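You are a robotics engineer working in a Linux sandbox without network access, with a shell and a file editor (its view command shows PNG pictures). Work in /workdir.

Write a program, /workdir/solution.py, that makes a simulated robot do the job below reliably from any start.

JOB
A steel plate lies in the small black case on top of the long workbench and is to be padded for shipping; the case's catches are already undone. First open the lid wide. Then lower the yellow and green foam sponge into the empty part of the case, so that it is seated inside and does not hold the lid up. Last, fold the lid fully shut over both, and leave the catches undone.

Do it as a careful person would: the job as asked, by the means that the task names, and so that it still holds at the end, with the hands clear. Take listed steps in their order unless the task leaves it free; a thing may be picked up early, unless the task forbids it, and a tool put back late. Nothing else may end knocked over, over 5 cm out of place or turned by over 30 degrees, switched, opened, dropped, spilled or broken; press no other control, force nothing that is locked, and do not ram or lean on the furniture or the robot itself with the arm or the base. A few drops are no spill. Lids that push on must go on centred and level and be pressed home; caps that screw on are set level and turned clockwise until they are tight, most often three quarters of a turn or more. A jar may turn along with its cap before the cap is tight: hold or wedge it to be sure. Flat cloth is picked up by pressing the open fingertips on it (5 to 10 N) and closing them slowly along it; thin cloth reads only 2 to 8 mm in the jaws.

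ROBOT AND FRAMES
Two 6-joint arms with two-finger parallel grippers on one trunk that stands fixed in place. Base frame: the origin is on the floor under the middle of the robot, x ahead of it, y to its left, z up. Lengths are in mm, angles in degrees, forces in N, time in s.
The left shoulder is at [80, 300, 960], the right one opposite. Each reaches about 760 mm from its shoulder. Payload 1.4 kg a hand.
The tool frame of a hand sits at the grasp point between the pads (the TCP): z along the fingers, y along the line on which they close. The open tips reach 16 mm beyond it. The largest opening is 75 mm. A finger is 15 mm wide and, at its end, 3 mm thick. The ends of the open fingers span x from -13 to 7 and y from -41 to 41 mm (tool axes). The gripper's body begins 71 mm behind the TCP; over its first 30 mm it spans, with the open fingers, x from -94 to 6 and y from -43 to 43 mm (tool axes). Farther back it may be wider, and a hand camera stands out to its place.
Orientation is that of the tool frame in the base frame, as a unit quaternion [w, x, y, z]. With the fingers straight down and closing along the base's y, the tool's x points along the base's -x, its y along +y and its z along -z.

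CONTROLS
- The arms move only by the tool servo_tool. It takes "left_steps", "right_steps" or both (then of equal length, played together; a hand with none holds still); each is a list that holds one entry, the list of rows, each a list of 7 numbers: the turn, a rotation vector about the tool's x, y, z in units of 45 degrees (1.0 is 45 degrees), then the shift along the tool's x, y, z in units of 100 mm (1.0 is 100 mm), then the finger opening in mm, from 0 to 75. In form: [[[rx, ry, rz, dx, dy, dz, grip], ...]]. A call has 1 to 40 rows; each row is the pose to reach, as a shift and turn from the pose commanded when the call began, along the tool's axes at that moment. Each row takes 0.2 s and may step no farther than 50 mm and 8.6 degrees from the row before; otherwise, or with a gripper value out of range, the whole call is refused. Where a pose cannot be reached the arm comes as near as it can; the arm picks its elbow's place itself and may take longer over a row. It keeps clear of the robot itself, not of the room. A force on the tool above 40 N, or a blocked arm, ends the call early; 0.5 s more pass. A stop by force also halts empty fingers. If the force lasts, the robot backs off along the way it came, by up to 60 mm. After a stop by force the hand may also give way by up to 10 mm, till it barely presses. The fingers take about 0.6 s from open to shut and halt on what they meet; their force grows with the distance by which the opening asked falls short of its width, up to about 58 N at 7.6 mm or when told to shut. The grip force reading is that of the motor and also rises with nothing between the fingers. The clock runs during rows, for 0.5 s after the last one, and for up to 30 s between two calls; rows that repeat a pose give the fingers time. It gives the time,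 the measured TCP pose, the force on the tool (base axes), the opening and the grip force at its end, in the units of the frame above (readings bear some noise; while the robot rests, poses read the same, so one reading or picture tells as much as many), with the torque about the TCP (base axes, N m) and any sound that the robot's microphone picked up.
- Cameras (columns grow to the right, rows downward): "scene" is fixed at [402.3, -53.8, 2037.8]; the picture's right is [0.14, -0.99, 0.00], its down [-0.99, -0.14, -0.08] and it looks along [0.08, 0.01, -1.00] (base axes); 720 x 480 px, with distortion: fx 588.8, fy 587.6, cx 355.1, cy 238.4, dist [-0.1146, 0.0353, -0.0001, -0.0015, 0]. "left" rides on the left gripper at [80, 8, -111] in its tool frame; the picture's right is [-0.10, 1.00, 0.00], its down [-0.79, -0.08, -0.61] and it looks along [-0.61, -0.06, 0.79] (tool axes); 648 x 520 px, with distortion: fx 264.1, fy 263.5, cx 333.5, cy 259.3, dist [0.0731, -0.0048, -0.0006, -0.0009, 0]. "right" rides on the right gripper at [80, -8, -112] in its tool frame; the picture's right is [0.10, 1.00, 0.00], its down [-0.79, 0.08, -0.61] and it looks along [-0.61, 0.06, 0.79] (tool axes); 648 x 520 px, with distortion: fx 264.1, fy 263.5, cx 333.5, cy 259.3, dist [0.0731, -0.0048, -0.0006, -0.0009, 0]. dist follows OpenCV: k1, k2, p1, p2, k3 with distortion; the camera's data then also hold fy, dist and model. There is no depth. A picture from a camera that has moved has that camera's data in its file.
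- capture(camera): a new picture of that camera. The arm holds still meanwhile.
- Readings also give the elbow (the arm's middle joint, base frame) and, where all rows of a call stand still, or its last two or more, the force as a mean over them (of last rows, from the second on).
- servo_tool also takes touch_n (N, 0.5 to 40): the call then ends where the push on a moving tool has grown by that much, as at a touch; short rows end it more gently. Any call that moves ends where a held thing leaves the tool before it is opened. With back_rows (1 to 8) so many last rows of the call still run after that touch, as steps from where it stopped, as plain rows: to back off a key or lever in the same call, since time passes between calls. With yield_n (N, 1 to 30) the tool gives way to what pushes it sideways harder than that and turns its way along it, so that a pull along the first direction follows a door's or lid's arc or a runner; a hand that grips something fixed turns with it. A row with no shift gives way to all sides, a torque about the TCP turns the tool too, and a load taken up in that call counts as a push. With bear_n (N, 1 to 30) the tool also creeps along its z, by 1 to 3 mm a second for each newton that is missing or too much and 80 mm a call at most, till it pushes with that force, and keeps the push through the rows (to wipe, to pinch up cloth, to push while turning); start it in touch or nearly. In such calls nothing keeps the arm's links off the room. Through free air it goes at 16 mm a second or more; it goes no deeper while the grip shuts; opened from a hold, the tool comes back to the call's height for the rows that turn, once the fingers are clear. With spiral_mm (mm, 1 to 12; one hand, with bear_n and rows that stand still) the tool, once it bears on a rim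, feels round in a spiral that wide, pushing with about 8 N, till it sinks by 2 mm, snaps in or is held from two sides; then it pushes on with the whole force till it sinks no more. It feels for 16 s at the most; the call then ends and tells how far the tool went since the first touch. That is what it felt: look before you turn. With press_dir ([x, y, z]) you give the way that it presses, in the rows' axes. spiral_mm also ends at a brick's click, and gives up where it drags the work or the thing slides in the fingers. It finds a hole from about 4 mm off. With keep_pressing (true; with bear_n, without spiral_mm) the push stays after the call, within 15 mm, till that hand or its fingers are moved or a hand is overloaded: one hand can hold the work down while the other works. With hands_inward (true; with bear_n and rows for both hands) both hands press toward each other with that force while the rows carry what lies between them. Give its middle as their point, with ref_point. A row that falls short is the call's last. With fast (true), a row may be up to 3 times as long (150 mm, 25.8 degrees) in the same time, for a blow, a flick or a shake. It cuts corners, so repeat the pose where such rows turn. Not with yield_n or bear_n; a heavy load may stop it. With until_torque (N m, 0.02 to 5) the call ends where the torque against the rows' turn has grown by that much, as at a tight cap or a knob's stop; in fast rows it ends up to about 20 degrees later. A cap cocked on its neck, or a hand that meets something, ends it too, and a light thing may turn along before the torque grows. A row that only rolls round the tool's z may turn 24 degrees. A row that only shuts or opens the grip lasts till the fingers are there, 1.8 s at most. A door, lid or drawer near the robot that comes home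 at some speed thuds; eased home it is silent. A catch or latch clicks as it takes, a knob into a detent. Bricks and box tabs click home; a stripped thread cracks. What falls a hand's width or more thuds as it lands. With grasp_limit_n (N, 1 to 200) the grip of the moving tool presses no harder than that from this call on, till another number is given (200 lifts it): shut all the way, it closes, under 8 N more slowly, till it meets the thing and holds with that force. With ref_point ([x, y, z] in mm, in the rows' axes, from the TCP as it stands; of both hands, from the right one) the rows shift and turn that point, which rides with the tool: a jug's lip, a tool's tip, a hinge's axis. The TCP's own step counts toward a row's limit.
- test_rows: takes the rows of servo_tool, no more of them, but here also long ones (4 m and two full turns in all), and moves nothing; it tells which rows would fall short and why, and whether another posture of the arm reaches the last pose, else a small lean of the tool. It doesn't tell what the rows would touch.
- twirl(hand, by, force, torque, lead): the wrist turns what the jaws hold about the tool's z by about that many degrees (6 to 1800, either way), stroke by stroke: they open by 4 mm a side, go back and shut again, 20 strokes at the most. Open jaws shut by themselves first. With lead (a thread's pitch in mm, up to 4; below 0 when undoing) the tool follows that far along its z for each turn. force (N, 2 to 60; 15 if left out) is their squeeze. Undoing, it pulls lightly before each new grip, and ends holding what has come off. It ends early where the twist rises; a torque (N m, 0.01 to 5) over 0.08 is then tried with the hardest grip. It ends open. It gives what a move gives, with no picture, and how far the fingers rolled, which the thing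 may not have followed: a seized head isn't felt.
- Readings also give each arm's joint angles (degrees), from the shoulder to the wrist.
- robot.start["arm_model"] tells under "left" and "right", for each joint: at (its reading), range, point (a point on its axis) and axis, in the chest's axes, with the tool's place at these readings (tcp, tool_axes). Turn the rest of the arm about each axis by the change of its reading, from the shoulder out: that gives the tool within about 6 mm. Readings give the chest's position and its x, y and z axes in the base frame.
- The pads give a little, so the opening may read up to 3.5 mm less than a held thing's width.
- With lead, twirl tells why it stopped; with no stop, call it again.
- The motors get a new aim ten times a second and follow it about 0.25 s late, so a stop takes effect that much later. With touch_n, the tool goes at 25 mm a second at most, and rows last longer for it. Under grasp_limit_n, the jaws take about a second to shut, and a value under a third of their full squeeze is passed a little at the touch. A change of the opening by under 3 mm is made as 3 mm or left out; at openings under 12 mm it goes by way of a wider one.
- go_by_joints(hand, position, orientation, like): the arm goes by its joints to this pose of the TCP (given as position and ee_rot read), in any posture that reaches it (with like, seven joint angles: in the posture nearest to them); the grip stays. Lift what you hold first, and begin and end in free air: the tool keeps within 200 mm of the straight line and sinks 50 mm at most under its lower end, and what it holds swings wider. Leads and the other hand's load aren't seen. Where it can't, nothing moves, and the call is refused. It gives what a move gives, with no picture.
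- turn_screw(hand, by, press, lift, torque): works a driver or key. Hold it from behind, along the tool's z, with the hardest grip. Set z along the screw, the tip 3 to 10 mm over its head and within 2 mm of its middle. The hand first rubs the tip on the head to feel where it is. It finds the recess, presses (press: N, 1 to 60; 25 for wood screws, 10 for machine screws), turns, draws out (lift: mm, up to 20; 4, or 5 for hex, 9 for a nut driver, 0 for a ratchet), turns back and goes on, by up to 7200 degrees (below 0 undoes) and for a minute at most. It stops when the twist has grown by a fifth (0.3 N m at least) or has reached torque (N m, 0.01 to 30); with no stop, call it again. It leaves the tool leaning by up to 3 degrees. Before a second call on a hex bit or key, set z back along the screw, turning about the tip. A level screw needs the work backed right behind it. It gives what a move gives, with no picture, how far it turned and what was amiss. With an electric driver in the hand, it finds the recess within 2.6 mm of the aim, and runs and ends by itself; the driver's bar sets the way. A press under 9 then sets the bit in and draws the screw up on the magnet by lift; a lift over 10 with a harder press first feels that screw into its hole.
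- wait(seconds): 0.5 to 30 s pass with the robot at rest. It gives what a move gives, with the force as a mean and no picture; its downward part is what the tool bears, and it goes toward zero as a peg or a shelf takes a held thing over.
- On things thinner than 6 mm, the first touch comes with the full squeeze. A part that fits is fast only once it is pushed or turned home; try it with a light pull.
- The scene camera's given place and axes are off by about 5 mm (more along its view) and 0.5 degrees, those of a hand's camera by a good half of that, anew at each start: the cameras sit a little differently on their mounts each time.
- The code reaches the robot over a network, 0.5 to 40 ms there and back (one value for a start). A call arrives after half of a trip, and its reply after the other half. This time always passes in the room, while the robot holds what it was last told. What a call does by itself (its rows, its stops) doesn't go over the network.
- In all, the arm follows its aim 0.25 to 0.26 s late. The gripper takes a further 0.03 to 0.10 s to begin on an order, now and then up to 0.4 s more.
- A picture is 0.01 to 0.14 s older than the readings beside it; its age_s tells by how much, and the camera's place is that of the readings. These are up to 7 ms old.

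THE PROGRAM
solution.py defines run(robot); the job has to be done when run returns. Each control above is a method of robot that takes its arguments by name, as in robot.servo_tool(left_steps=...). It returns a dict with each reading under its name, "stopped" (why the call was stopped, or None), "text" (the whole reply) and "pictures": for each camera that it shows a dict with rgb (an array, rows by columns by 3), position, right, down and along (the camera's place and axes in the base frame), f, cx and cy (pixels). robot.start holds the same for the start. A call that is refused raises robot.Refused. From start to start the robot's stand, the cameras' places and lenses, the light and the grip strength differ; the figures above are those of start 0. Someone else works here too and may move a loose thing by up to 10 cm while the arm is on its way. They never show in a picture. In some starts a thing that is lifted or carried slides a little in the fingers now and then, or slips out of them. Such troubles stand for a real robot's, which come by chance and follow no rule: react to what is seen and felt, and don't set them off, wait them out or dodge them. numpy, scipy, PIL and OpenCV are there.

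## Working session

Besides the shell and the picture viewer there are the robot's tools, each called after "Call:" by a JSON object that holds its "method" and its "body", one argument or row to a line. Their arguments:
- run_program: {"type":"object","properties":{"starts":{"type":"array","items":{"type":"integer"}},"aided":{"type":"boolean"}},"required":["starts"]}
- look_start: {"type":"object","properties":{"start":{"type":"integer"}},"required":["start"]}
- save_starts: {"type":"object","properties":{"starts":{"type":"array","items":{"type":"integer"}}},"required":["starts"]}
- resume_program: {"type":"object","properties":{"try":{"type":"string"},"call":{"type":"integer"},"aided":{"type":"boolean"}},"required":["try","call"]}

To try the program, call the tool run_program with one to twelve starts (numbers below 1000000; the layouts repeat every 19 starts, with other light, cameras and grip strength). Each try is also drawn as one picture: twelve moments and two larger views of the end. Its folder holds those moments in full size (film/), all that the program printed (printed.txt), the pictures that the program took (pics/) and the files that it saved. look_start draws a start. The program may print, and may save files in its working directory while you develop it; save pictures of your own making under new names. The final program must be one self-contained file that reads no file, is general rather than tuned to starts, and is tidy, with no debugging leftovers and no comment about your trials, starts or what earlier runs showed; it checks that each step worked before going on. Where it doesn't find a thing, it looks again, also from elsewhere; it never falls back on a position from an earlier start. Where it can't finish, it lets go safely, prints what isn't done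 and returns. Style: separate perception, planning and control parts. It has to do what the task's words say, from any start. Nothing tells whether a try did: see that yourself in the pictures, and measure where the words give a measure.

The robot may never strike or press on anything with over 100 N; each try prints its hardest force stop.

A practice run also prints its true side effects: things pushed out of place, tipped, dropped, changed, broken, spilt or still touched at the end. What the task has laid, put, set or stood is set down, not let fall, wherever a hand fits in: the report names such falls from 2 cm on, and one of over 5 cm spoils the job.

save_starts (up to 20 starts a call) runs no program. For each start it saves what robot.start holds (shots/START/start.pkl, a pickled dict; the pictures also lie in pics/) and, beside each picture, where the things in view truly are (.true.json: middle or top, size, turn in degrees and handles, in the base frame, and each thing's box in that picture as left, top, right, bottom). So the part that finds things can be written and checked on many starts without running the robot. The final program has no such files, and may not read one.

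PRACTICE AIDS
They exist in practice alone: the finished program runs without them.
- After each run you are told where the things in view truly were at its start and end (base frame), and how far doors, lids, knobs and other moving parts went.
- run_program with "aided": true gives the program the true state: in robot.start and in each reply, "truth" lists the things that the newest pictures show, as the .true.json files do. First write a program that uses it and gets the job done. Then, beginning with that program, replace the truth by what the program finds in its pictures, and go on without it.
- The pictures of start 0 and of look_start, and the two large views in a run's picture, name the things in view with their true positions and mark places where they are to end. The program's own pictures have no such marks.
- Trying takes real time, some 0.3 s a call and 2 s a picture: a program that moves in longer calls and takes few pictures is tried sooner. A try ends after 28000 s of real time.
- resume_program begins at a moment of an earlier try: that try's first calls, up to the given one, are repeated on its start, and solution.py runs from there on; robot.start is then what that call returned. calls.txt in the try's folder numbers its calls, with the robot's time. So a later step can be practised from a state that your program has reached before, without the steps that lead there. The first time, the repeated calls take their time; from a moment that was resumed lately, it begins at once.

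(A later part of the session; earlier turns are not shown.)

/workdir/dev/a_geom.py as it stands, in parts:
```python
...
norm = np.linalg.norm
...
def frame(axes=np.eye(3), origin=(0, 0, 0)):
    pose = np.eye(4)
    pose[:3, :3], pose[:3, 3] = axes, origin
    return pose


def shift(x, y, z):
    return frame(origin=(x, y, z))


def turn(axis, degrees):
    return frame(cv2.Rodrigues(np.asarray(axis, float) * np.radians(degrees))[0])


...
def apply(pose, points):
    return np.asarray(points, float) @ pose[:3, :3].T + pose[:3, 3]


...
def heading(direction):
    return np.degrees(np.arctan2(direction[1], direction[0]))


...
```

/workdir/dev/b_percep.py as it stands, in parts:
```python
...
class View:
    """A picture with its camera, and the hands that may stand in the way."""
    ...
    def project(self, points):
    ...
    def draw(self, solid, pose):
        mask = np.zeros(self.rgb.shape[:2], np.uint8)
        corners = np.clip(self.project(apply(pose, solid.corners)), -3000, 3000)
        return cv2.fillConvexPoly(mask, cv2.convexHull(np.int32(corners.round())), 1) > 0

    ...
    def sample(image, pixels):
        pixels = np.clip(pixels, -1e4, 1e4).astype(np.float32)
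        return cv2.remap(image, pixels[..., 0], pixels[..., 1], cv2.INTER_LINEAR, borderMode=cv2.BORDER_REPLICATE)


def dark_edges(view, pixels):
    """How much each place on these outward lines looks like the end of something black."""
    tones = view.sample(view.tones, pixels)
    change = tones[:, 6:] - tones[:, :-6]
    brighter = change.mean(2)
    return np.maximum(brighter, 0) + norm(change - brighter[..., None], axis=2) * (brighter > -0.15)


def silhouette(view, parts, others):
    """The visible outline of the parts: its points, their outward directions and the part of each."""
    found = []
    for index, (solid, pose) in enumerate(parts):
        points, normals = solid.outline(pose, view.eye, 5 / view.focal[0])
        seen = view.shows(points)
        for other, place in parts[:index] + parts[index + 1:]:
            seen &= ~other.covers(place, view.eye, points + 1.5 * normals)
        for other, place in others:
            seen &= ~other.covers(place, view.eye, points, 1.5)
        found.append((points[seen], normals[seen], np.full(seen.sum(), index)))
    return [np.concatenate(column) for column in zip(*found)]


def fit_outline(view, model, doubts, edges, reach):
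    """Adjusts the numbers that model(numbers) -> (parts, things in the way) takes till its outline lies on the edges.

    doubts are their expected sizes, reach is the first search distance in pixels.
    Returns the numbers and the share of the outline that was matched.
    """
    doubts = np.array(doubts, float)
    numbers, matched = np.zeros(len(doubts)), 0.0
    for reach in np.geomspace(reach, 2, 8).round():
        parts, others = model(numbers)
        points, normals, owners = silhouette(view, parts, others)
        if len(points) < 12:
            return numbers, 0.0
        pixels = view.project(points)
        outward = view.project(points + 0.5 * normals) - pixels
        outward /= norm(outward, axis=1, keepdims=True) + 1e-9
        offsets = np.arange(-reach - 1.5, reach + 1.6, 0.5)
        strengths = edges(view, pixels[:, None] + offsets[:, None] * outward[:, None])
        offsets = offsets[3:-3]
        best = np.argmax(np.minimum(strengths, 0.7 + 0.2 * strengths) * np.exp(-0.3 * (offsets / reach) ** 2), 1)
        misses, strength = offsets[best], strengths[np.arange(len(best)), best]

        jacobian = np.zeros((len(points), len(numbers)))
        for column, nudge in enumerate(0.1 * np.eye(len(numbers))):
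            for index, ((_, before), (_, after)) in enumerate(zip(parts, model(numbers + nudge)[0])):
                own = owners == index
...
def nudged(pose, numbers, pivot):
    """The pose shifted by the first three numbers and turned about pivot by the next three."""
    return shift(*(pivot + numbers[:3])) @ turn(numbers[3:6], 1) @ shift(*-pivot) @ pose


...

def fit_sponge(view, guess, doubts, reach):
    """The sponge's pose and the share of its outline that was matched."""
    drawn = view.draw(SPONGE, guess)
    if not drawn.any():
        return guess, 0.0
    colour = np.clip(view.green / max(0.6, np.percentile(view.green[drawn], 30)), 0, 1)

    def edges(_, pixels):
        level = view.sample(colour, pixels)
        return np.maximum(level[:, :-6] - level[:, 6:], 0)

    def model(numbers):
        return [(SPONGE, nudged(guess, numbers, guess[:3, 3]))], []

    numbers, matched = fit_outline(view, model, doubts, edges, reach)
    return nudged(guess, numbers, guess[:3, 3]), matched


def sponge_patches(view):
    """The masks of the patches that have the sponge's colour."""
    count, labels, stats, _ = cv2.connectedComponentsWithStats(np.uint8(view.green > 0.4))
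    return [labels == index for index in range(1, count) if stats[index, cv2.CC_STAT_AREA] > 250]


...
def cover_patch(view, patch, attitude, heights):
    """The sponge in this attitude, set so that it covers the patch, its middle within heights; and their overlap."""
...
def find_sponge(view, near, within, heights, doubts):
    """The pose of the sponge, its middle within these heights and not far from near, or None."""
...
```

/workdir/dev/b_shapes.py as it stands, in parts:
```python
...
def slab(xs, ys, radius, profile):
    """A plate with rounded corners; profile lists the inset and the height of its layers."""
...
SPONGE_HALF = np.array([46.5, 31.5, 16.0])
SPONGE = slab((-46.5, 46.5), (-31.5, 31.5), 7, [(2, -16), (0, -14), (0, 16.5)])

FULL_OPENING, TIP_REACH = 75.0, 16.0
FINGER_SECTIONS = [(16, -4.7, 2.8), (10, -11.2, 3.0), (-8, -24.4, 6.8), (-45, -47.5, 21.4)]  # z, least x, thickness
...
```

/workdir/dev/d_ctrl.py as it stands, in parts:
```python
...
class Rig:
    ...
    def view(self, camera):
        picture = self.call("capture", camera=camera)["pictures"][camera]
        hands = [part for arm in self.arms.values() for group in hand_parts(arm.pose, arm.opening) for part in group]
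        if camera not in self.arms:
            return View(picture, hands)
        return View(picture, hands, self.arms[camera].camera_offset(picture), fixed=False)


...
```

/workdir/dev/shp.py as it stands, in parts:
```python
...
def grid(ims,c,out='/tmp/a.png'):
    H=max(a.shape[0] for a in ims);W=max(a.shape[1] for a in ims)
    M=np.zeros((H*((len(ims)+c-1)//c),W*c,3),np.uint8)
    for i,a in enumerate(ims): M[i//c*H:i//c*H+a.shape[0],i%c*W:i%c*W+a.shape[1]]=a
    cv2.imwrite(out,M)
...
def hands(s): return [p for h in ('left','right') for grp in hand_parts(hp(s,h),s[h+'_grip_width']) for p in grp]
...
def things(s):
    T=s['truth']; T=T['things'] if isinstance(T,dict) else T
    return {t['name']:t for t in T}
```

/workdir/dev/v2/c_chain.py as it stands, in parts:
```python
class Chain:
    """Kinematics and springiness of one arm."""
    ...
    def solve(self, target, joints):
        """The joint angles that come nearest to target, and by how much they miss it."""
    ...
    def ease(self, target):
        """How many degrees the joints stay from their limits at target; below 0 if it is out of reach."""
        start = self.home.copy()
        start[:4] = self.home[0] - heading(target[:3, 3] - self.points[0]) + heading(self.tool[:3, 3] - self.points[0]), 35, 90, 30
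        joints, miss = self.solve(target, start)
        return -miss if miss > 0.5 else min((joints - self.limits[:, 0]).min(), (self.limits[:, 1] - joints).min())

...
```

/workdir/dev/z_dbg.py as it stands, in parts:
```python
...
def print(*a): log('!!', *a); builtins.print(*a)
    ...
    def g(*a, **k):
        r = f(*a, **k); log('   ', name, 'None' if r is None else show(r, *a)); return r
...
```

```bash
cd /workdir; cat > dev/w7.py <<'E'
exec(open('/workdir/dev/shp.py').read())
ims=[]
for n in (0,2,3,4):
    d=f'runs/023_start{n}'
    s=pickle.load(open(sorted(glob.glob(d+'/snap*_scene.pkl'))[-1],'rb')); v=View(s['pictures']['scene'])
    T=things(s); c=v.project(np.array(T['sponge']['centre'],float)).astype(int)
    if n in (0,4): print({k:x for k,x in T['sponge'].items()})
    a=cv2.resize(v.rgb[max(c[1]-45,0):c[1]+45,c[0]-45:c[0]+45,::-1],(300,300),interpolation=cv2.INTER_CUBIC)
    s=pickle.load(open(sorted(glob.glob(d+'/snap*_left.pkl'))[-1],'rb'))
    b=s['pictures']['left']['rgb'][60:300,210:450,::-1]
    ims.append(np.vstack([a,cv2.resize(b,(300,300))]))
grid(ims,4)
E
python3 dev/w7.py; tail -32 runs/023_start4/log.txt | cut -c1-150
```

```text
{'name': 'sponge', 'centre': [491.0, 71.0, 955.0], 'corners': [[496.0, 16.0, 965.0], [543.0, 53.0, 961.0], [485.0, 125.0, 945.0], [439.0, 88.0, 949.0]], 'top_z': 990.0}
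{'name': 'sponge', 'centre': [527.0, -58.0, 962.0], 'corners': [[511.0, -111.0, 955.0], [568.0, -93.0, 949.0], [542.0, -6.0, 969.0], [486.0, -23.0, 975.0]], 'top_z': 1000.0}
    fit_sponge [526.  -64.1 941.8] d[-2.7 -1.6  0. ] rot [  0.   -0.  135.1] m 0.39
    fit_sponge [529.  -62.5 941.8] d[ 0.3 -0.1  0. ] rot [ -0.   -0.  130.3] m 0.36
    is_seated False [-18.3 188.1 -16.9]
    plan_transfer grip [-20.    0.   11.5] tilt 44 bed [-68. 143. -17.] -72
#71 t136.7 l [ 508   16 1022] e[1 2 0] 0.7 g74.9/0.1 el48 lid=105 sp=[527,-58,962],y17,p-6,r12 case=[571,-103,939],-152
    fit_sponge [ 544.5 -140.1  987. ] d[-1.8  6.8 -4.1] rot [-0.3  0.1 15.5] m 0.56
    fit_sponge [ 545.  -141.5  986.4] d[-1.2  5.4 -4.7] rot [-0.2 -0.2 15.8] m 0.58
    fit_sponge [ 542.4 -144.9  985.9] d[-1.6  1.6 -5.1] rot [0.2 1.6 0.4] m 0.60
    fit_sponge [ 542.4 -145.3  986. ] d[-1.5  1.2 -5.1] rot [0.2 1.5 0.2] m 0.55
    fit_sponge [ 547.2 -144.3  998. ] d[0.1 2.8 6.9] rot [-0.1  0.  26. ] m 0.64
    fit_sponge [ 547.2 -145.1  997.8] d[0.1 1.9 6.8] rot [-0.1 -0.1 26.9] m 0.57
    fit_sponge [ 542.2 -144.5  995.2] d[-1.3  3.2  4.2] rot [-1.6  1.  63.2] m 0.56
    fit_sponge [ 542.8 -146.   995.1] d[-0.7  1.8  4. ] rot [-1.6  1.1 63.2] m 0.56
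!! Starting the step over: the sponge is no longer where it was.
#73 t139.1 l [ 498   53 1062] e[ 1 -2 -4] 0.7 g74.9/0.1 el40 lid=105 sp=[527,-58,962],y17,p-6,r12 case=[571,-103,939],-152
#74 t143.1 l [ 274  400 1015] e[4 1 0] 0.4 g74.9/0.1 el106 lid=105 sp=[527,-58,962],y17,p-6,r12 case=[571,-103,939],-152
    find_case [ 634.1 -220.1  958.8] 28.0 ang 105 m 0.85
    fit_sponge [529.7 -62.3 941.9] d[1.6 0.6 0. ] rot [  0.    0.  105.7] m 0.93
    fit_sponge [529.5 -62.3 941.9] d[1.4 0.5 0. ] rot [  0.    0.  106.5] m 0.96
    fit_sponge [528.6 -62.9 941.9] d[ 0.4 -0.3  0. ] rot [  0.   -0.  111.3] m 0.86
    fit_sponge [528.9 -62.8 941.9] d[ 0.7 -0.2  0. ] rot [  0.   -0.  111.3] m 0.86
    fit_sponge [529.5 -62.8 941.9] d[ 1.9 -0.2  0. ] rot [  0.    0.  101.1] m 0.93
    fit_sponge [529.6 -63.2 941.9] d[ 1.9 -0.5  0. ] rot [  0.    0.  100.8] m 0.89
    fit_sponge [524.1 -61.3 941.9] d[-4.2  0.9 -0. ] rot [  0.    0.  133.9] m 0.36
    fit_sponge [528.2 -61.2 941.9] d[-0.  1. -0.] rot [ -0.    0.  129.5] m 0.46
    is_seated False [-18.4 188.4 -16.9]
    plan_transfer grip [-20.    0.   11.5] tilt 40 bed [-68. 143. -17.] -72
#76 t177.5 l [ 509   16 1028] e[2 1 6] 1.4 g74.9/0.1 el37 lid=105 sp=[527,-58,962],y17,p-6,r12 case=[571,-103,939],-152
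!! Starting the step over: the sponge is no longer where it was.
!! STOPPED stopped in row 7 (left hand): the force on the tool passed its limit at 40 N (the readings are from after the stop); the commanded pose is 
#78 t180.2 l [ 537   31 1056] e[0 0 0] 0.0 g74.9/0.1 el28 lid=105 sp=[527,-58,962],y17,p-6,r12 case=[571,-103,939],-152
#79 t184.6 l [ 278  401 1021] e[8 1 6] 3.8 g74.9/0.1 el106 lid=105 sp=[527,-58,962],y17,p-6,r12 case=[571,-103,939],-152
```

View /tmp/a.png

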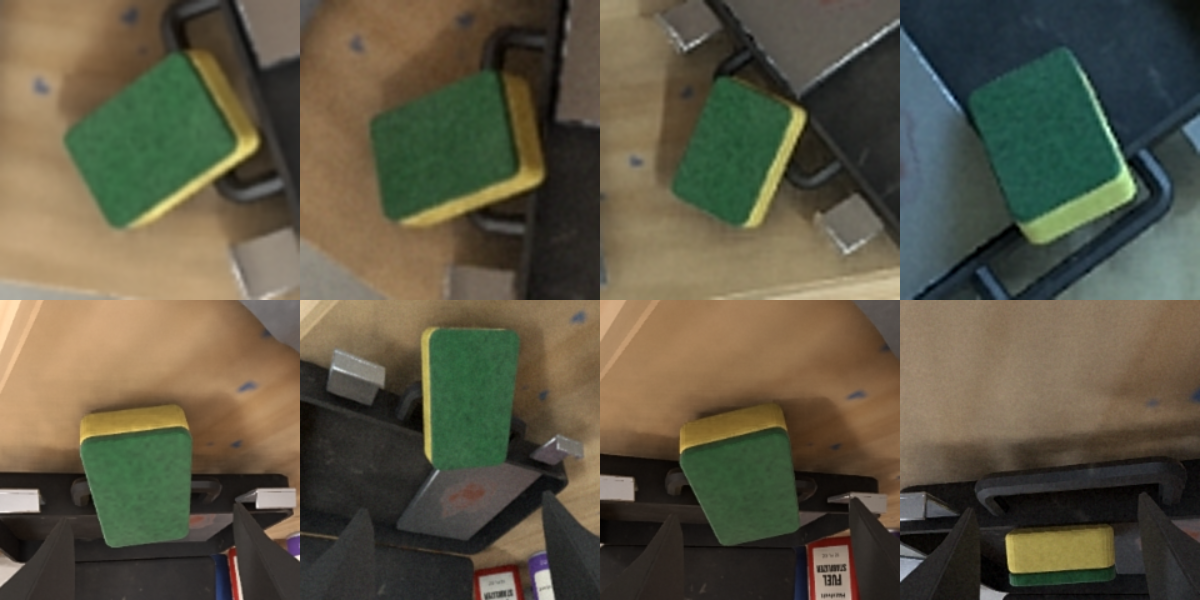

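```bash
cd /workdir; tail -5 runs/023_start4/calls.txt | cut -c1-900; python3 - <<'E'
for f in ('a_geom.py','b_shapes.py','b_percep.py','c_plan.py','c_chain.py'): exec(open('/workdir/dev/'+f).read())
import pickle
np.set_printoptions(precision=1, suppress=True, linewidth=170)
s=pickle.load(open('runs/023_start4/snap077_left.pkl','rb'))
print(s['left_joint angles'], s['left_elbow'], s['left_wrist_force'])
print(s['arm_model']['left']['range'])
ch=Chain(s['arm_model']['left'], frame(np.transpose(s["chest axes"]), s["chest position"]))
w,x,y,z=s['left_ee_rot']; P=frame(Rotation.from_quat([x,y,z,w]).as_matrix(),s['left_position'])
j=np.array(s['left_joint angles'])[ch.used]
for b in range(0,70,10):
    j,m=ch.solve(P@shift(0,0,-b),j); print(b,j,round(m,1), round(ch.ease(P@shift(0,0,-b)),1))
E
```

```text
75 143.1 s capture
76 177.5 s servo_tool
77 177.5 s capture
78 180.2 s servo_tool
79 184.6 s servo_tool
[26.6, 44.0, 0.0, 37.3, 67.3, 62.4, -38.6] [242.1, 209.1, 1149.9] [-11.2, 4.4, -5.1]
[[-148.0, 173.0], [-88.0, 118.0], [0.0, 0.0], [2.0, 175.0], [-88.0, 88.0], [2.0, 178.0], [-118.0, 118.0]]
0 [ 26.7  43.9  37.5  67.2  62.4 -38.6] 0.0 20.8
10 [ 26.1  43.4  36.5  69.   62.1 -39.2] 0.0 19.0
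20 [ 25.5  43.   35.2  70.9  61.8 -39.7] 0.0 17.1
30 [ 24.9  42.8  33.6  73.   61.5 -40.3] 0.0 15.0
40 [ 24.3  42.9  31.6  75.3  61.2 -40.9] 0.0 12.7
50 [ 23.7  43.2  29.   77.9  60.9 -41.5] 0.0 10.1
60 [ 23.1  44.   25.4  80.9  60.6 -42.1] 0.0 7.1
```

```bash
cd /workdir; cp -r dev/[a-e]_*.py /tmp/; mkdir -p dev/v3; cp dev/[a-e]_*.py dev/v3/; cat > dev/w8.py <<'E'
exec(open('/workdir/dev/shp.py').read())
# pad thickness from hand views at hover
res=[]
for d in sorted(glob.glob('runs/019_start*')):
    fs=sorted(glob.glob(d+'/snap*.pkl')); sc=[f for f in fs if 'scene' in f][1]; i=fs.index(sc)
    for f in fs[i+1:i+3]:
        s=pickle.load(open(f,'rb')); v=View(s['pictures']['left'],hands(s),fixed=False); T=things(s)
        c=np.array(T['sponge']['centre'],float)
        P=find_sponge(v,c,160,c[2]+np.array([-35,50]),(15,15,15,4,4,10))
        if P is None: print('none',f); continue
        if P[:3,0]@(P[:3,3]-v.eye)<0: P=P@turn(Z,180)
        zs=np.arange(-4,16,.25); pts=apply(P,np.dstack(np.broadcast_arrays(-46.5,np.arange(-20,21,2.),zs[:,None])))
        t=v.sample(v.tones,v.project(pts)).mean(1); g=t[:,1]-t[:,0]
        mid=(g[:8].mean()+g[-16:-6].mean())/2
        res.append(zs[np.argmax(g>mid)]); print(f[5:],res[-1],g[:8].mean().round(2),g[-16:-6].mean().round(2))
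print(np.median(res))
E
python3 dev/w8.py
```

```text
019_start16/snap035_left.pkl 9.75 -0.1 0.52
019_start16/snap037_left.pkl 9.5 -0.1 0.54
019_start17/snap037_left.pkl 9.5 -0.15 0.49
019_start17/snap039_left.pkl 9.5 -0.15 0.49
019_start18/snap035_left.pkl 9.5 -0.16 0.48
019_start18/snap037_left.pkl 9.25 -0.17 0.48
019_start19/snap038_left.pkl 9.0 -0.14 0.49
019_start19/snap040_left.pkl 9.75 -0.14 0.51
019_start20/snap038_left.pkl 9.25 -0.12 0.53
019_start20/snap040_left.pkl 9.0 -0.12 0.54
019_start21/snap035_left.pkl 9.25 -0.07 0.57
019_start21/snap037_left.pkl 9.5 -0.07 0.57
019_start22/snap037_left.pkl 8.25 -0.14 0.46
019_start22/snap039_left.pkl 8.75 -0.14 0.51
019_start23/snap038_left.pkl 8.0 -0.12 0.47
019_start23/snap040_left.pkl 8.0 -0.12 0.5
019_start24/snap035_left.pkl 10.0 -0.12 0.51
019_start24/snap037_left.pkl 9.75 -0.12 0.53
019_start25/snap037_left.pkl 9.5 -0.11 0.54
019_start25/snap039_left.pkl 9.5 -0.11 0.55
019_start26/snap038_left.pkl 8.5 -0.14 0.5
019_start26/snap040_left.pkl 9.0 -0.14 0.51
019_start27/snap036_left.pkl 9.0 -0.11 0.53
019_start27/snap038_left.pkl 9.75 -0.11 0.52
9.375
```

```bash
cd /workdir; python3 - <<'E'
import re
p='dev/b_shapes.py'; s=open(p).read()
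s=s.replace("""SPONGE = slab((-46.5, 46.5), (-31.5, 31.5), 7, [(2, -16), (0, -14), (0, 16.5)])
""","""SPONGE = slab((-46.5, 46.5), (-31.5, 31.5), 7, [(2, -16), (0, -14), (0, 16.5)])
GREEN_PAD = slab((-46.5, 46.5), (-31.5, 31.5), 7, [(0, 9.4), (0, 16.5)])
""")
open(p,'w').write(s)
p='dev/b_percep.py'; s=open(p).read()
s=s.replace('''def dark_edges(view, pixels):''','''def dark_edges(view, pixels, _owners):''')
s=s.replace('''def silhouette(view, parts, others):
    """The visible outline of the parts: its points, their outward directions and the part of each."""''','''def silhouette(view, parts, others, merged=True):
    """The visible outline of the parts, merged or each for itself: its points, outward directions and owners."""''')
s=s.replace("for other, place in parts[:index] + parts[index + 1:]:","for other, place in parts[:index] + parts[index + 1:] if merged else []:")
s=s.replace("def fit_outline(view, model, doubts, edges, reach):","def fit_outline(view, model, doubts, edges, reach, merged=True):")
s=s.replace("silhouette(view, parts, others)\n        if len","silhouette(view, parts, others, merged)\n        if len")
s=s.replace("offsets[:, None] * outward[:, None])","offsets[:, None] * outward[:, None], owners)")
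a=s.index("def fit_sponge"); b=s.index("def sponge_patches")
s=s[:a]+'''def fit_sponge(view, guess, doubts, reach):
    """The sponge's pose and the share of its outline that was matched. The green pad's edge tells how it is tilted."""
    drawn = view.draw(SPONGE, guess)
    if not drawn.any():
        return guess, 0.0
    whole = np.clip(view.green / max(0.6, np.percentile(view.green[drawn], 30)), 0, 1)
    hue = view.tones[..., 1] - view.tones[..., 0]
    colours = np.dstack([whole, np.clip(1 + (hue - np.percentile(hue[drawn], 85)) / 0.6, 0, 1)])

    def edges(_, pixels, owners):
        level = view.sample(colours, pixels)[np.arange(len(owners)), :, owners]
        return np.maximum(level[:, :-6] - level[:, 6:], 0)

    def model(numbers):
        return [(solid, nudged(guess, numbers, guess[:3, 3])) for solid in (SPONGE, GREEN_PAD)], []

    numbers, matched = fit_outline(view, model, doubts, edges, reach, merged=False)
    return nudged(guess, numbers, guess[:3, 3]), matched


'''+s[b:]
open(p,'w').write(s)
E
cat > dev/w9.py <<'E'
exec(open('/workdir/dev/shp.py').read())
def pr(P):
    if P[:3,0]@(P[:3,3]-(80,300,960))<0: P=P@turn(Z,180)
    return f'{P[:3,3].round()} y{heading(P[:3,0]):.0f} p{np.degrees(np.arcsin(P[2,0])):.1f} r{np.degrees(np.arcsin(P[2,1])):.1f} top{apply(P,SPONGE.corners)[:,2].max()-P[2,3]:.0f}'
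ims=[]
files=[sorted(glob.glob(f'runs/023_start{n}/snap*_scene.pkl'))[-1] for n in range(8)]
for d in sorted(glob.glob('runs/019_start*')): files+=sorted(glob.glob(d+'/snap*_scene.pkl'))[1:3]
for f in files:
    s=pickle.load(open(f,'rb')); v=View(s['pictures']['scene'],hands(s)); T=things(s)
    if 'sponge' not in T: continue
    c=np.array(T['sponge']['centre'],float); t=time.time()
    P=find_sponge(v,c,450,(941,941.1),(10,10,1,15,15,10))
    if P is None: print(f,'none'); continue
    P,m=fit_sponge(v,P,(10,10,1,15,15,10),4)
    print(f[5:17],pr(P),f'm{m:.2f} true',c,T['sponge']['top_z']-c[2],f'{time.time()-t:.1f}s')
    q=v.project(c).astype(int)
    if len(ims)<8: ims.append(draw(v,[(GREEN_PAD,P)],[],3.3,(q[0]-45,q[1]-45,90,90)))
grid(ims,4)
E
python3 dev/w9.py
```

```text
023_start0/s [503.  70. 941.] y-48 p9.6 r5.3 top26 m0.89 true [491.  71. 955.] 35.0 0.3s
023_start1/s [485.  24. 941.] y-59 p7.9 r6.5 top26 m0.89 true [478.  28. 952.] 31.0 0.5s
023_start2/s [448. 110. 941.] y-37 p20.0 r-13.3 top37 m0.80 true [443. 108. 960.] 39.0 0.4s
023_start3/s [502.  82. 941.] y-33 p10.8 r-11.4 top30 m0.91 true [496.  71. 956.] 36.0 0.5s
023_start4/s [529. -63. 941.] y-74 p0.9 r-7.6 top21 m0.87 true [527. -58. 962.] 38.0 0.6s
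023_start5/s [461.  -2. 941.] y-51 p-9.1 r1.0 top24 m1.00 true [459. -23. 941.] 16.0 0.6s
023_start6/s [485.  89. 941.] y-51 p22.5 r4.3 top35 m0.98 true [486.  76. 953.] 33.0 0.3s
023_start7/s [487.  25. 941.] y-61 p5.4 r5.7 top23 m1.00 true [479.  34. 951.] 31.0 0.5s
019_start16/ [417. 197. 941.] y-2 p11.9 r2.9 top27 m1.00 true [420. 190. 936.] 16.0 0.6s
019_start16/ [458. -17. 941.] y-52 p1.8 r3.4 top20 m1.00 true [460. -23. 941.] 16.0 0.6s
019_start17/ [421. 185. 941.] y-2 p5.2 r-4.3 top23 m1.00 true [420. 190. 936.] 16.0 0.4s
019_start17/ [467. -27. 941.] y-54 p4.6 r11.9 top26 m1.00 true [463. -28. 941.] 16.0 0.4s
019_start18/ [421. 190. 941.] y-0 p1.3 r-5.4 top20 m1.00 true [420. 190. 936.] 16.0 0.5s
019_start18/ [461. -26. 941.] y-51 p0.9 r3.6 top19 m1.00 true [458. -31. 941.] 16.0 0.7s
019_start19/ [465. 144. 941.] y1 p1.9 r-1.7 top19 m1.00 true [470. 140. 936.] 16.0 0.5s
019_start19/ [516. -72. 941.] y-54 p-0.4 r-10.4 top22 m1.00 true [519. -72. 941.] 16.0 0.6s
019_start20/ [464.  83. 941.] y1 p-3.2 r4.5 top21 m1.00 true [470.  90. 936.] 16.0 0.5s
019_start20/ [ 509. -140.  941.] y-63 p3.7 r-1.8 top20 m1.00 true [ 508. -130.  941.] 16.0 0.5s
019_start21/ [424. 192. 941.] y-0 p0.9 r-1.5 top18 m1.00 true [420. 190. 936.] 16.0 0.6s
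019_start21/ [462. -30. 941.] y-53 p5.0 r-7.7 top24 m1.00 true [458. -30. 941.] 16.0 0.6s
019_start22/ [455. 136. 941.] y0 p-0.3 r3.6 top19 m1.00 true [470. 140. 936.] 16.0 0.4s
019_start22/ [507. -78. 941.] y-54 p-7.8 r3.0 top24 m1.00 true [522. -72. 941.] 16.0 0.4s
019_start23/ [473.  99. 941.] y1 p-4.4 r3.4 top22 m1.00 true [470.  90. 936.] 16.0 0.5s
019_start23/ [ 526. -114.  941.] y-46 p13.3 r5.9 top29 m1.00 true [ 515. -121.  941.] 16.0 0.5s
019_start24/ [419. 193. 941.] y-0 p1.1 r-3.9 top19 m1.00 true [420. 190. 936.] 16.0 0.7s
019_start24/ [462. -23. 941.] y-51 p0.9 r0.5 top17 m1.00 true [462. -30. 941.] 16.0 0.7s
019_start25/ [469. 140. 941.] y0 p-5.3 r5.4 top23 m1.00 true [470. 140. 936.] 16.0 0.4s
019_start25/ [512. -87. 941.] y-53 p0.5 r-7.4 top21 m1.00 true [514. -82. 941.] 16.0 0.5s
019_start26/ [471.  87. 941.] y0 p3.3 r-1.0 top20 m1.00 true [470.  90. 936.] 16.0 0.5s
019_start26/ [ 520. -126.  941.] y-62 p2.1 r-2.4 top19 m1.00 true [ 516. -121.  941.] 16.0 0.5s
019_start27/ [425. 182. 941.] y0 p-2.8 r10.5 top24 m0.96 true [420. 190. 936.] 16.0 0.5s
019_start27/ [470. -41. 941.] y-52 p0.2 r6.8 top20 m1.00 true [461. -34. 941.] 16.0 0.5s
```

```bash
cd /workdir; cat > dev/w10.py <<'E'
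exec(open('/workdir/dev/shp.py').read())
def pr(P):
    if P[:3,0]@(P[:3,3]-(80,300,960))<0: P=P@turn(Z,180)
    return f'{P[:3,3].round()} y{heading(P[:3,0]):.0f} p{np.degrees(np.arcsin(P[2,0])):.1f} r{np.degrees(np.arcsin(P[2,1])):.1f} top{apply(P,SPONGE.corners)[:,2].max()-P[2,3]:.0f}'
def find2(view, near, within, heights, doubts, tilts):
    guesses = [cover_patch(view, patch, turn(Z, yaw)@turn(Y,p), heights)
               for patch in sponge_patches(view) for yaw in range(0, 180, 15) for p in tilts]
    guesses = sorted((guess for guess in guesses if guess[1] > 0.5 and norm(guess[0][:2, 3] - near[:2]) < within),
                     key=lambda guess: -guess[1])
    return sorted((fit_sponge(view, pose, doubts, reach) for pose, _ in guesses[:6] for reach in (6, 18)),key=lambda fit: -fit[1])
ims=[]
files=[sorted(glob.glob(f'runs/023_start{n}/snap*_left.pkl'))[-1] for n in (0,1,2,3,4,6,7)]
for d in sorted(glob.glob('runs/019_start*')):
    fs=sorted(glob.glob(d+'/snap*.pkl')); sc=[f for f in fs if 'scene' in f][1]; files.append(fs[fs.index(sc)+1])
for f in files:
    s=pickle.load(open(f,'rb')); v=View(s['pictures']['left'],hands(s),fixed=False); T=things(s)
    if 'sponge' not in T: continue
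    c=np.array(T['sponge']['centre'],float); t=time.time()
    R=find2(v,c,160,(905,990),(15,15,15,12,12,10),(-25,0,25))
    P,m=R[0]
    print(f[5:17],pr(P),'m',np.array([r[1] for r in R[:5]]),'true',c,T['sponge']['top_z']-c[2],f'{time.time()-t:.1f}s')
    if len(ims)<8: ims.append(draw(v,[(SPONGE,P)],[],1.2,(210,60,240,240)))
grid(ims,4)
E
python3 dev/w10.py
```

```text
023_start0/s [491.  64. 967.] y-48 p26.4 r-4.0 top37 m [1. 1. 1. 1. 1.] true [491.  71. 955.] 35.0 1.0s
023_start1/s [477.  24. 959.] y-66 p22.8 r2.6 top34 m [1.   1.   0.99 0.99 0.99] true [478.  28. 952.] 31.0 1.0s
023_start2/s [435. 102. 961.] y-38 p32.4 r-13.7 top44 m [0.96 0.95 0.94 0.93 0.93] true [443. 108. 960.] 39.0 1.0s
023_start3/s [497.  74. 974.] y-35 p26.5 r-6.8 top38 m [1. 1. 1. 1. 1.] true [496.  71. 956.] 36.0 1.0s
023_start4/s [ 587. -202.  991.] y-47 p-32.8 r3.3 top40 m [0.46 0.46 0.43 0.43 0.43] true [527. -58. 962.] 38.0 0.9s
023_start6/s [477.  83. 951.] y-48 p19.5 r-8.5 top35 m [0.99 0.99 0.99 0.99 0.99] true [486.  76. 953.] 33.0 1.0s
023_start7/s [484.  25. 962.] y-67 p20.7 r5.5 top34 m [1. 1. 1. 1. 1.] true [479.  34. 951.] 31.0 0.8s
019_start16/ [412. 180. 941.] y-1 p-0.6 r-2.5 top18 m [0.96 0.96 0.96 0.96 0.95] true [420. 190. 936.] 16.0 0.8s
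019_start17/ [419. 181. 942.] y-1 p0.1 r0.6 top17 m [0.98 0.97 0.97 0.95 0.94] true [420. 190. 936.] 16.0 0.8s
019_start18/ [427. 192. 932.] y-1 p-2.1 r1.0 top19 m [0.93 0.93 0.93 0.93 0.91] true [420. 190. 936.] 16.0 0.8s
019_start19/ [472. 138. 951.] y2 p1.5 r-3.6 top20 m [0.93 0.91 0.9  0.9  0.9 ] true [470. 140. 936.] 16.0 1.2s
019_start20/ [467.  81. 945.] y-2 p0.4 r-0.4 top17 m [0.94 0.94 0.92 0.91 0.91] true [470.  90. 936.] 16.0 0.8s
019_start21/ [415. 184. 937.] y-1 p-0.7 r-1.9 top18 m [1.   0.99 0.98 0.98 0.97] true [420. 190. 936.] 16.0 0.8s
019_start22/ [474. 130. 955.] y0 p3.2 r-1.2 top20 m [0.95 0.94 0.93 0.93 0.93] true [470. 140. 936.] 16.0 0.8s
019_start23/ [473.  63. 961.] y0 p5.1 r-4.6 top23 m [0.94 0.94 0.94 0.93 0.93] true [470.  90. 936.] 16.0 0.8s
019_start24/ [416. 197. 929.] y0 p-3.6 r1.8 top20 m [0.94 0.92 0.92 0.92 0.92] true [420. 190. 936.] 16.0 1.0s
019_start25/ [470. 146. 922.] y3 p-3.4 r-2.2 top20 m [0.96 0.95 0.95 0.95 0.93] true [470. 140. 936.] 16.0 1.0s
019_start26/ [471.  83. 949.] y-1 p2.5 r1.0 top19 m [0.94 0.93 0.92 0.92 0.92] true [470.  90. 936.] 16.0 0.8s
019_start27/ [418. 181. 939.] y-1 p-0.4 r-1.6 top18 m [0.97 0.96 0.96 0.96 0.95] true [420. 190. 936.] 16.0 0.8s
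```

```bash
cd /workdir; cat > dev/w11.py <<'E'
exec(open('/workdir/dev/shp.py').read())
def pr(P):
    if P[:3,0]@(P[:3,3]-(80,300,960))<0: P=P@turn(Z,180)
    return f'{P[:3,3].round()} y{heading(P[:3,0]):.0f} p{np.degrees(np.arcsin(P[2,0])):.1f} r{np.degrees(np.arcsin(P[2,1])):.1f} top{apply(P,SPONGE.corners)[:,2].max()-P[2,3]:.0f}'
ims=[]
for f in sorted(glob.glob(f'runs/023_start4/snap*_left.pkl'))[-3:]:
    s=pickle.load(open(f,'rb')); v=View(s['pictures']['left'],hands(s),fixed=False); T=things(s)
    c=np.array(T['sponge']['centre'],float); print(f,v.eye,c)
    for patch in sponge_patches(v):
      for p in (-30,-15,0,15,30,40):
        G,o=cover_patch(v,patch,turn(Z,-74)@turn(Y,p),(905,990))
        if o>.3:
            P,m=fit_sponge(v,G,(15,15,15,12,12,10),12); print(p,pr(G),round(o,2),'->',pr(P),round(m,2))
            if p==30: ims.append(draw(v,[(SPONGE,P)],[],1.6,(210,130,240,200)))
grid(ims,3)
E
python3 dev/w11.py
```

```text
runs/023_start4/snap067_left.pkl [ 477.2  148.1 1046.7] [527. -58. 962.]
-15 [345. -25. 905.] y-74 p15.0 r0.0 top28 0.32 -> [344. -25. 905.] y-73 p14.8 r-0.2 top28 0.02
0 [341. -30. 905.] y-74 p0.0 r0.0 top16 0.35 -> [342. -31. 906.] y-75 p0.4 r0.5 top17 0.07
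15 [338. -35. 905.] y-74 p-15.0 r0.0 top28 0.37 -> [339. -38. 909.] y-74 p-13.9 r0.3 top27 0.06
30 [335. -40. 905.] y-74 p-30.0 r0.0 top38 0.35 -> [337. -43. 908.] y-74 p-28.9 r0.4 top37 0.06
40 [332. -44. 905.] y-74 p-40.0 r0.0 top43 0.31 -> [333. -44. 905.] y-74 p-40.2 r-0.4 top43 0.04
-30 [ 549. -154.  987.] y-74 p30.0 r0.0 top38 0.51 -> [ 551. -155.  995.] y-75 p25.8 r1.3 top36 0.12
-15 [ 546. -142.  990.] y-74 p15.0 r0.0 top28 0.61 -> [ 535. -145.  988.] y-72 p4.3 r-0.7 top20 0.54
0 [ 545. -135.  990.] y-74 p0.0 r0.0 top16 0.71 -> [ 533. -131.  992.] y-74 p0.2 r-0.9 top17 0.54
15 [ 538. -105.  990.] y-74 p-15.0 r0.0 top28 0.73 -> [ 541. -100.  998.] y-75 p-10.0 r-0.6 top25 0.71
30 [ 538. -108.  987.] y-74 p-30.0 r0.0 top38 0.71 -> [ 540. -105.  988.] y-81 p-22.6 r-1.7 top34 0.62
40 [ 543. -129.  982.] y-74 p-40.0 r0.0 top43 0.6 -> [ 552. -125.  984.] y-75 p-26.0 r-1.1 top36 0.61
runs/023_start4/snap072_left.pkl [ 477.1  147.3 1047.3] [527. -58. 962.]
-30 [349. -21. 905.] y-74 p30.0 r0.0 top38 0.31 -> [347. -20. 906.] y-74 p29.9 r-1.3 top38 0.09
-15 [346. -24. 905.] y-74 p15.0 r0.0 top28 0.33 -> [346. -26. 906.] y-71 p14.2 r-2.2 top28 0.05
0 [342. -29. 905.] y-74 p0.0 r0.0 top16 0.36 -> [343. -31. 908.] y-73 p1.0 r-2.3 top18 0.05
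15 [339. -34. 905.] y-74 p-15.0 r0.0 top28 0.37 -> [337. -35. 908.] y-74 p-14.6 r-1.0 top28 0.02
30 [336. -39. 905.] y-74 p-30.0 r0.0 top38 0.35 -> [336. -39. 905.] y-74 p-29.6 r-0.2 top37 0.02
40 [333. -43. 905.] y-74 p-40.0 r0.0 top43 0.3 -> [334. -45. 906.] y-74 p-40.1 r0.5 top43 0.02
-30 [ 548. -152.  989.] y-74 p30.0 r0.0 top38 0.52 -> [ 543. -150.  976.] y-74 p27.8 r-0.3 top36 0.24
-15 [ 548. -152.  990.] y-74 p15.0 r0.0 top28 0.61 -> [ 536. -156.  989.] y-73 p5.5 r-0.8 top21 0.48
0 [ 547. -147.  990.] y-74 p0.0 r0.0 top16 0.65 -> [ 534. -149.  990.] y-75 p4.1 r-1.2 top20 0.53
15 [ 540. -116.  990.] y-74 p-15.0 r0.0 top28 0.67 -> [ 534. -117.  998.] y-73 p-10.7 r-0.2 top25 0.62
30 [ 538. -107.  989.] y-74 p-30.0 r0.0 top38 0.69 -> [ 543. -107.  990.] y-77 p-21.9 r-1.0 top33 0.6
40 [ 543. -132.  984.] y-74 p-40.0 r0.0 top43 0.59 -> [ 553. -127.  986.] y-75 p-25.4 r-1.1 top35 0.6
runs/023_start4/snap077_left.pkl [ 476.7  144.8 1061.3] [527. -58. 962.]
-30 [344. -36. 905.] y-74 p30.0 r0.0 top38 0.34 -> [342. -34. 904.] y-75 p30.5 r0.4 top38 0.02
-15 [341. -38. 905.] y-74 p15.0 r0.0 top28 0.36 -> [345. -42. 909.] y-73 p15.0 r-0.4 top28 0.04
0 [339. -41. 905.] y-74 p0.0 r0.0 top16 0.38 -> [333. -39. 907.] y-74 p0.9 r-2.2 top18 0.09
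15 [336. -44. 905.] y-74 p-15.0 r0.0 top28 0.39 -> [336. -43. 905.] y-74 p-15.0 r-0.5 top28 0.02
30 [334. -47. 905.] y-74 p-30.0 r0.0 top38 0.35 -> [333. -49. 906.] y-75 p-32.3 r1.6 top39 0.06
40 [332. -50. 905.] y-74 p-40.0 r0.0 top43 0.3 -> [332. -50. 905.] y-74 p-39.6 r-0.6 top43 0.02
-30 [ 577. -239.  990.] y-74 p30.0 r0.0 top38 0.48 -> [ 580. -241.  989.] y-75 p20.6 r0.6 top32 0.38
-15 [ 578. -243.  990.] y-74 p15.0 r0.0 top28 0.49 -> [ 579. -241.  989.] y-75 p18.8 r1.2 top31 0.35
0 [ 578. -242.  990.] y-74 p0.0 r0.0 top16 0.36 -> [ 578. -238.  991.] y-74 p16.0 r1.0 top29 0.21
15 [ 571. -212.  990.] y-74 p-15.0 r0.0 top28 0.36 -> [ 571. -213.  999.] y-74 p-19.2 r0.6 top31 0.18
30 [ 568. -203.  990.] y-74 p-30.0 r0.0 top38 0.54 -> [ 571. -199.  991.] y-75 p-33.7 r0.6 top40 0.45
40 [ 567. -201.  990.] y-74 p-40.0 r0.0 top43 0.54 -> [ 571. -199.  991.] y-75 p-34.3 r0.4 top40 0.48
```

```bash
cd /workdir; cp dev/b_percep.py /tmp/b_percep_pad.py; cp dev/b_shapes.py /tmp/b_shapes_pad.py; cp dev/v3/b_percep.py dev/v3/b_shapes.py dev/; python3 dev/w10.py
```

```text
023_start0/s [491.  64. 967.] y-48 p26.6 r-3.9 top37 m [1. 1. 1. 1. 1.] true [491.  71. 955.] 35.0 0.8s
023_start1/s [477.  24. 959.] y-66 p22.6 r3.1 top34 m [1. 1. 1. 1. 1.] true [478.  28. 952.] 31.0 0.8s
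023_start2/s [434. 103. 962.] y-39 p33.2 r-12.2 top44 m [0.98 0.98 0.95 0.81 0.79] true [443. 108. 960.] 39.0 0.8s
023_start3/s [497.  74. 974.] y-35 p26.2 r-6.6 top38 m [1. 1. 1. 1. 1.] true [496.  71. 956.] 36.0 0.8s
023_start4/s [ 585. -201.  991.] y-44 p-31.9 r3.7 top40 m [0.58 0.58 0.55 0.49 0.49] true [527. -58. 962.] 38.0 0.8s
023_start6/s [477.  82. 951.] y-48 p19.7 r-8.2 top35 m [1.   0.99 0.99 0.99 0.96] true [486.  76. 953.] 33.0 0.8s
023_start7/s [484.  25. 962.] y-67 p20.8 r5.5 top34 m [1. 1. 1. 1. 1.] true [479.  34. 951.] 31.0 0.6s
019_start16/ [414. 180. 940.] y0 p-0.4 r-2.3 top18 m [0.94 0.93 0.92 0.92 0.92] true [420. 190. 936.] 16.0 0.6s
019_start17/ [418. 181. 942.] y-1 p-0.7 r0.8 top17 m [0.92 0.9  0.9  0.89 0.89] true [420. 190. 936.] 16.0 0.6s
019_start18/ [425. 192. 934.] y-4 p-3.0 r0.1 top19 m [0.89 0.88 0.86 0.86 0.72] true [420. 190. 936.] 16.0 0.6s
019_start19/ [468. 138. 954.] y3 p-0.0 r-3.5 top18 m [0.88 0.87 0.85 0.85 0.83] true [470. 140. 936.] 16.0 0.6s
019_start20/ [465.  81. 946.] y-2 p-0.4 r-0.3 top17 m [0.92 0.92 0.9  0.88 0.69] true [470.  90. 936.] 16.0 0.6s
019_start21/ [413. 184. 938.] y-1 p-1.7 r-1.5 top19 m [1.   0.98 0.98 0.97 0.95] true [420. 190. 936.] 16.0 0.6s
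019_start22/ [468. 131. 957.] y0 p1.3 r-1.1 top18 m [0.95 0.95 0.83 0.81 0.75] true [470. 140. 936.] 16.0 0.6s
019_start23/ [467.  66. 964.] y1 p2.9 r-3.1 top20 m [0.94 0.94 0.89 0.89 0.87] true [470.  90. 936.] 16.0 0.6s
019_start24/ [414. 198. 930.] y-1 p-4.5 r0.7 top20 m [0.86 0.85 0.83 0.81 0.8 ] true [420. 190. 936.] 16.0 0.7s
019_start25/ [468. 146. 923.] y3 p-4.4 r-1.8 top21 m [0.95 0.93 0.88 0.88 0.86] true [470. 140. 936.] 16.0 0.8s
019_start26/ [467.  83. 951.] y-1 p0.9 r1.1 top18 m [1.   0.98 0.98 0.75 0.75] true [470.  90. 936.] 16.0 0.6s
019_start27/ [415. 182. 941.] y-2 p-1.8 r-1.3 top19 m [1.   0.98 0.98 0.95 0.94] true [420. 190. 936.] 16.0 0.6s
```

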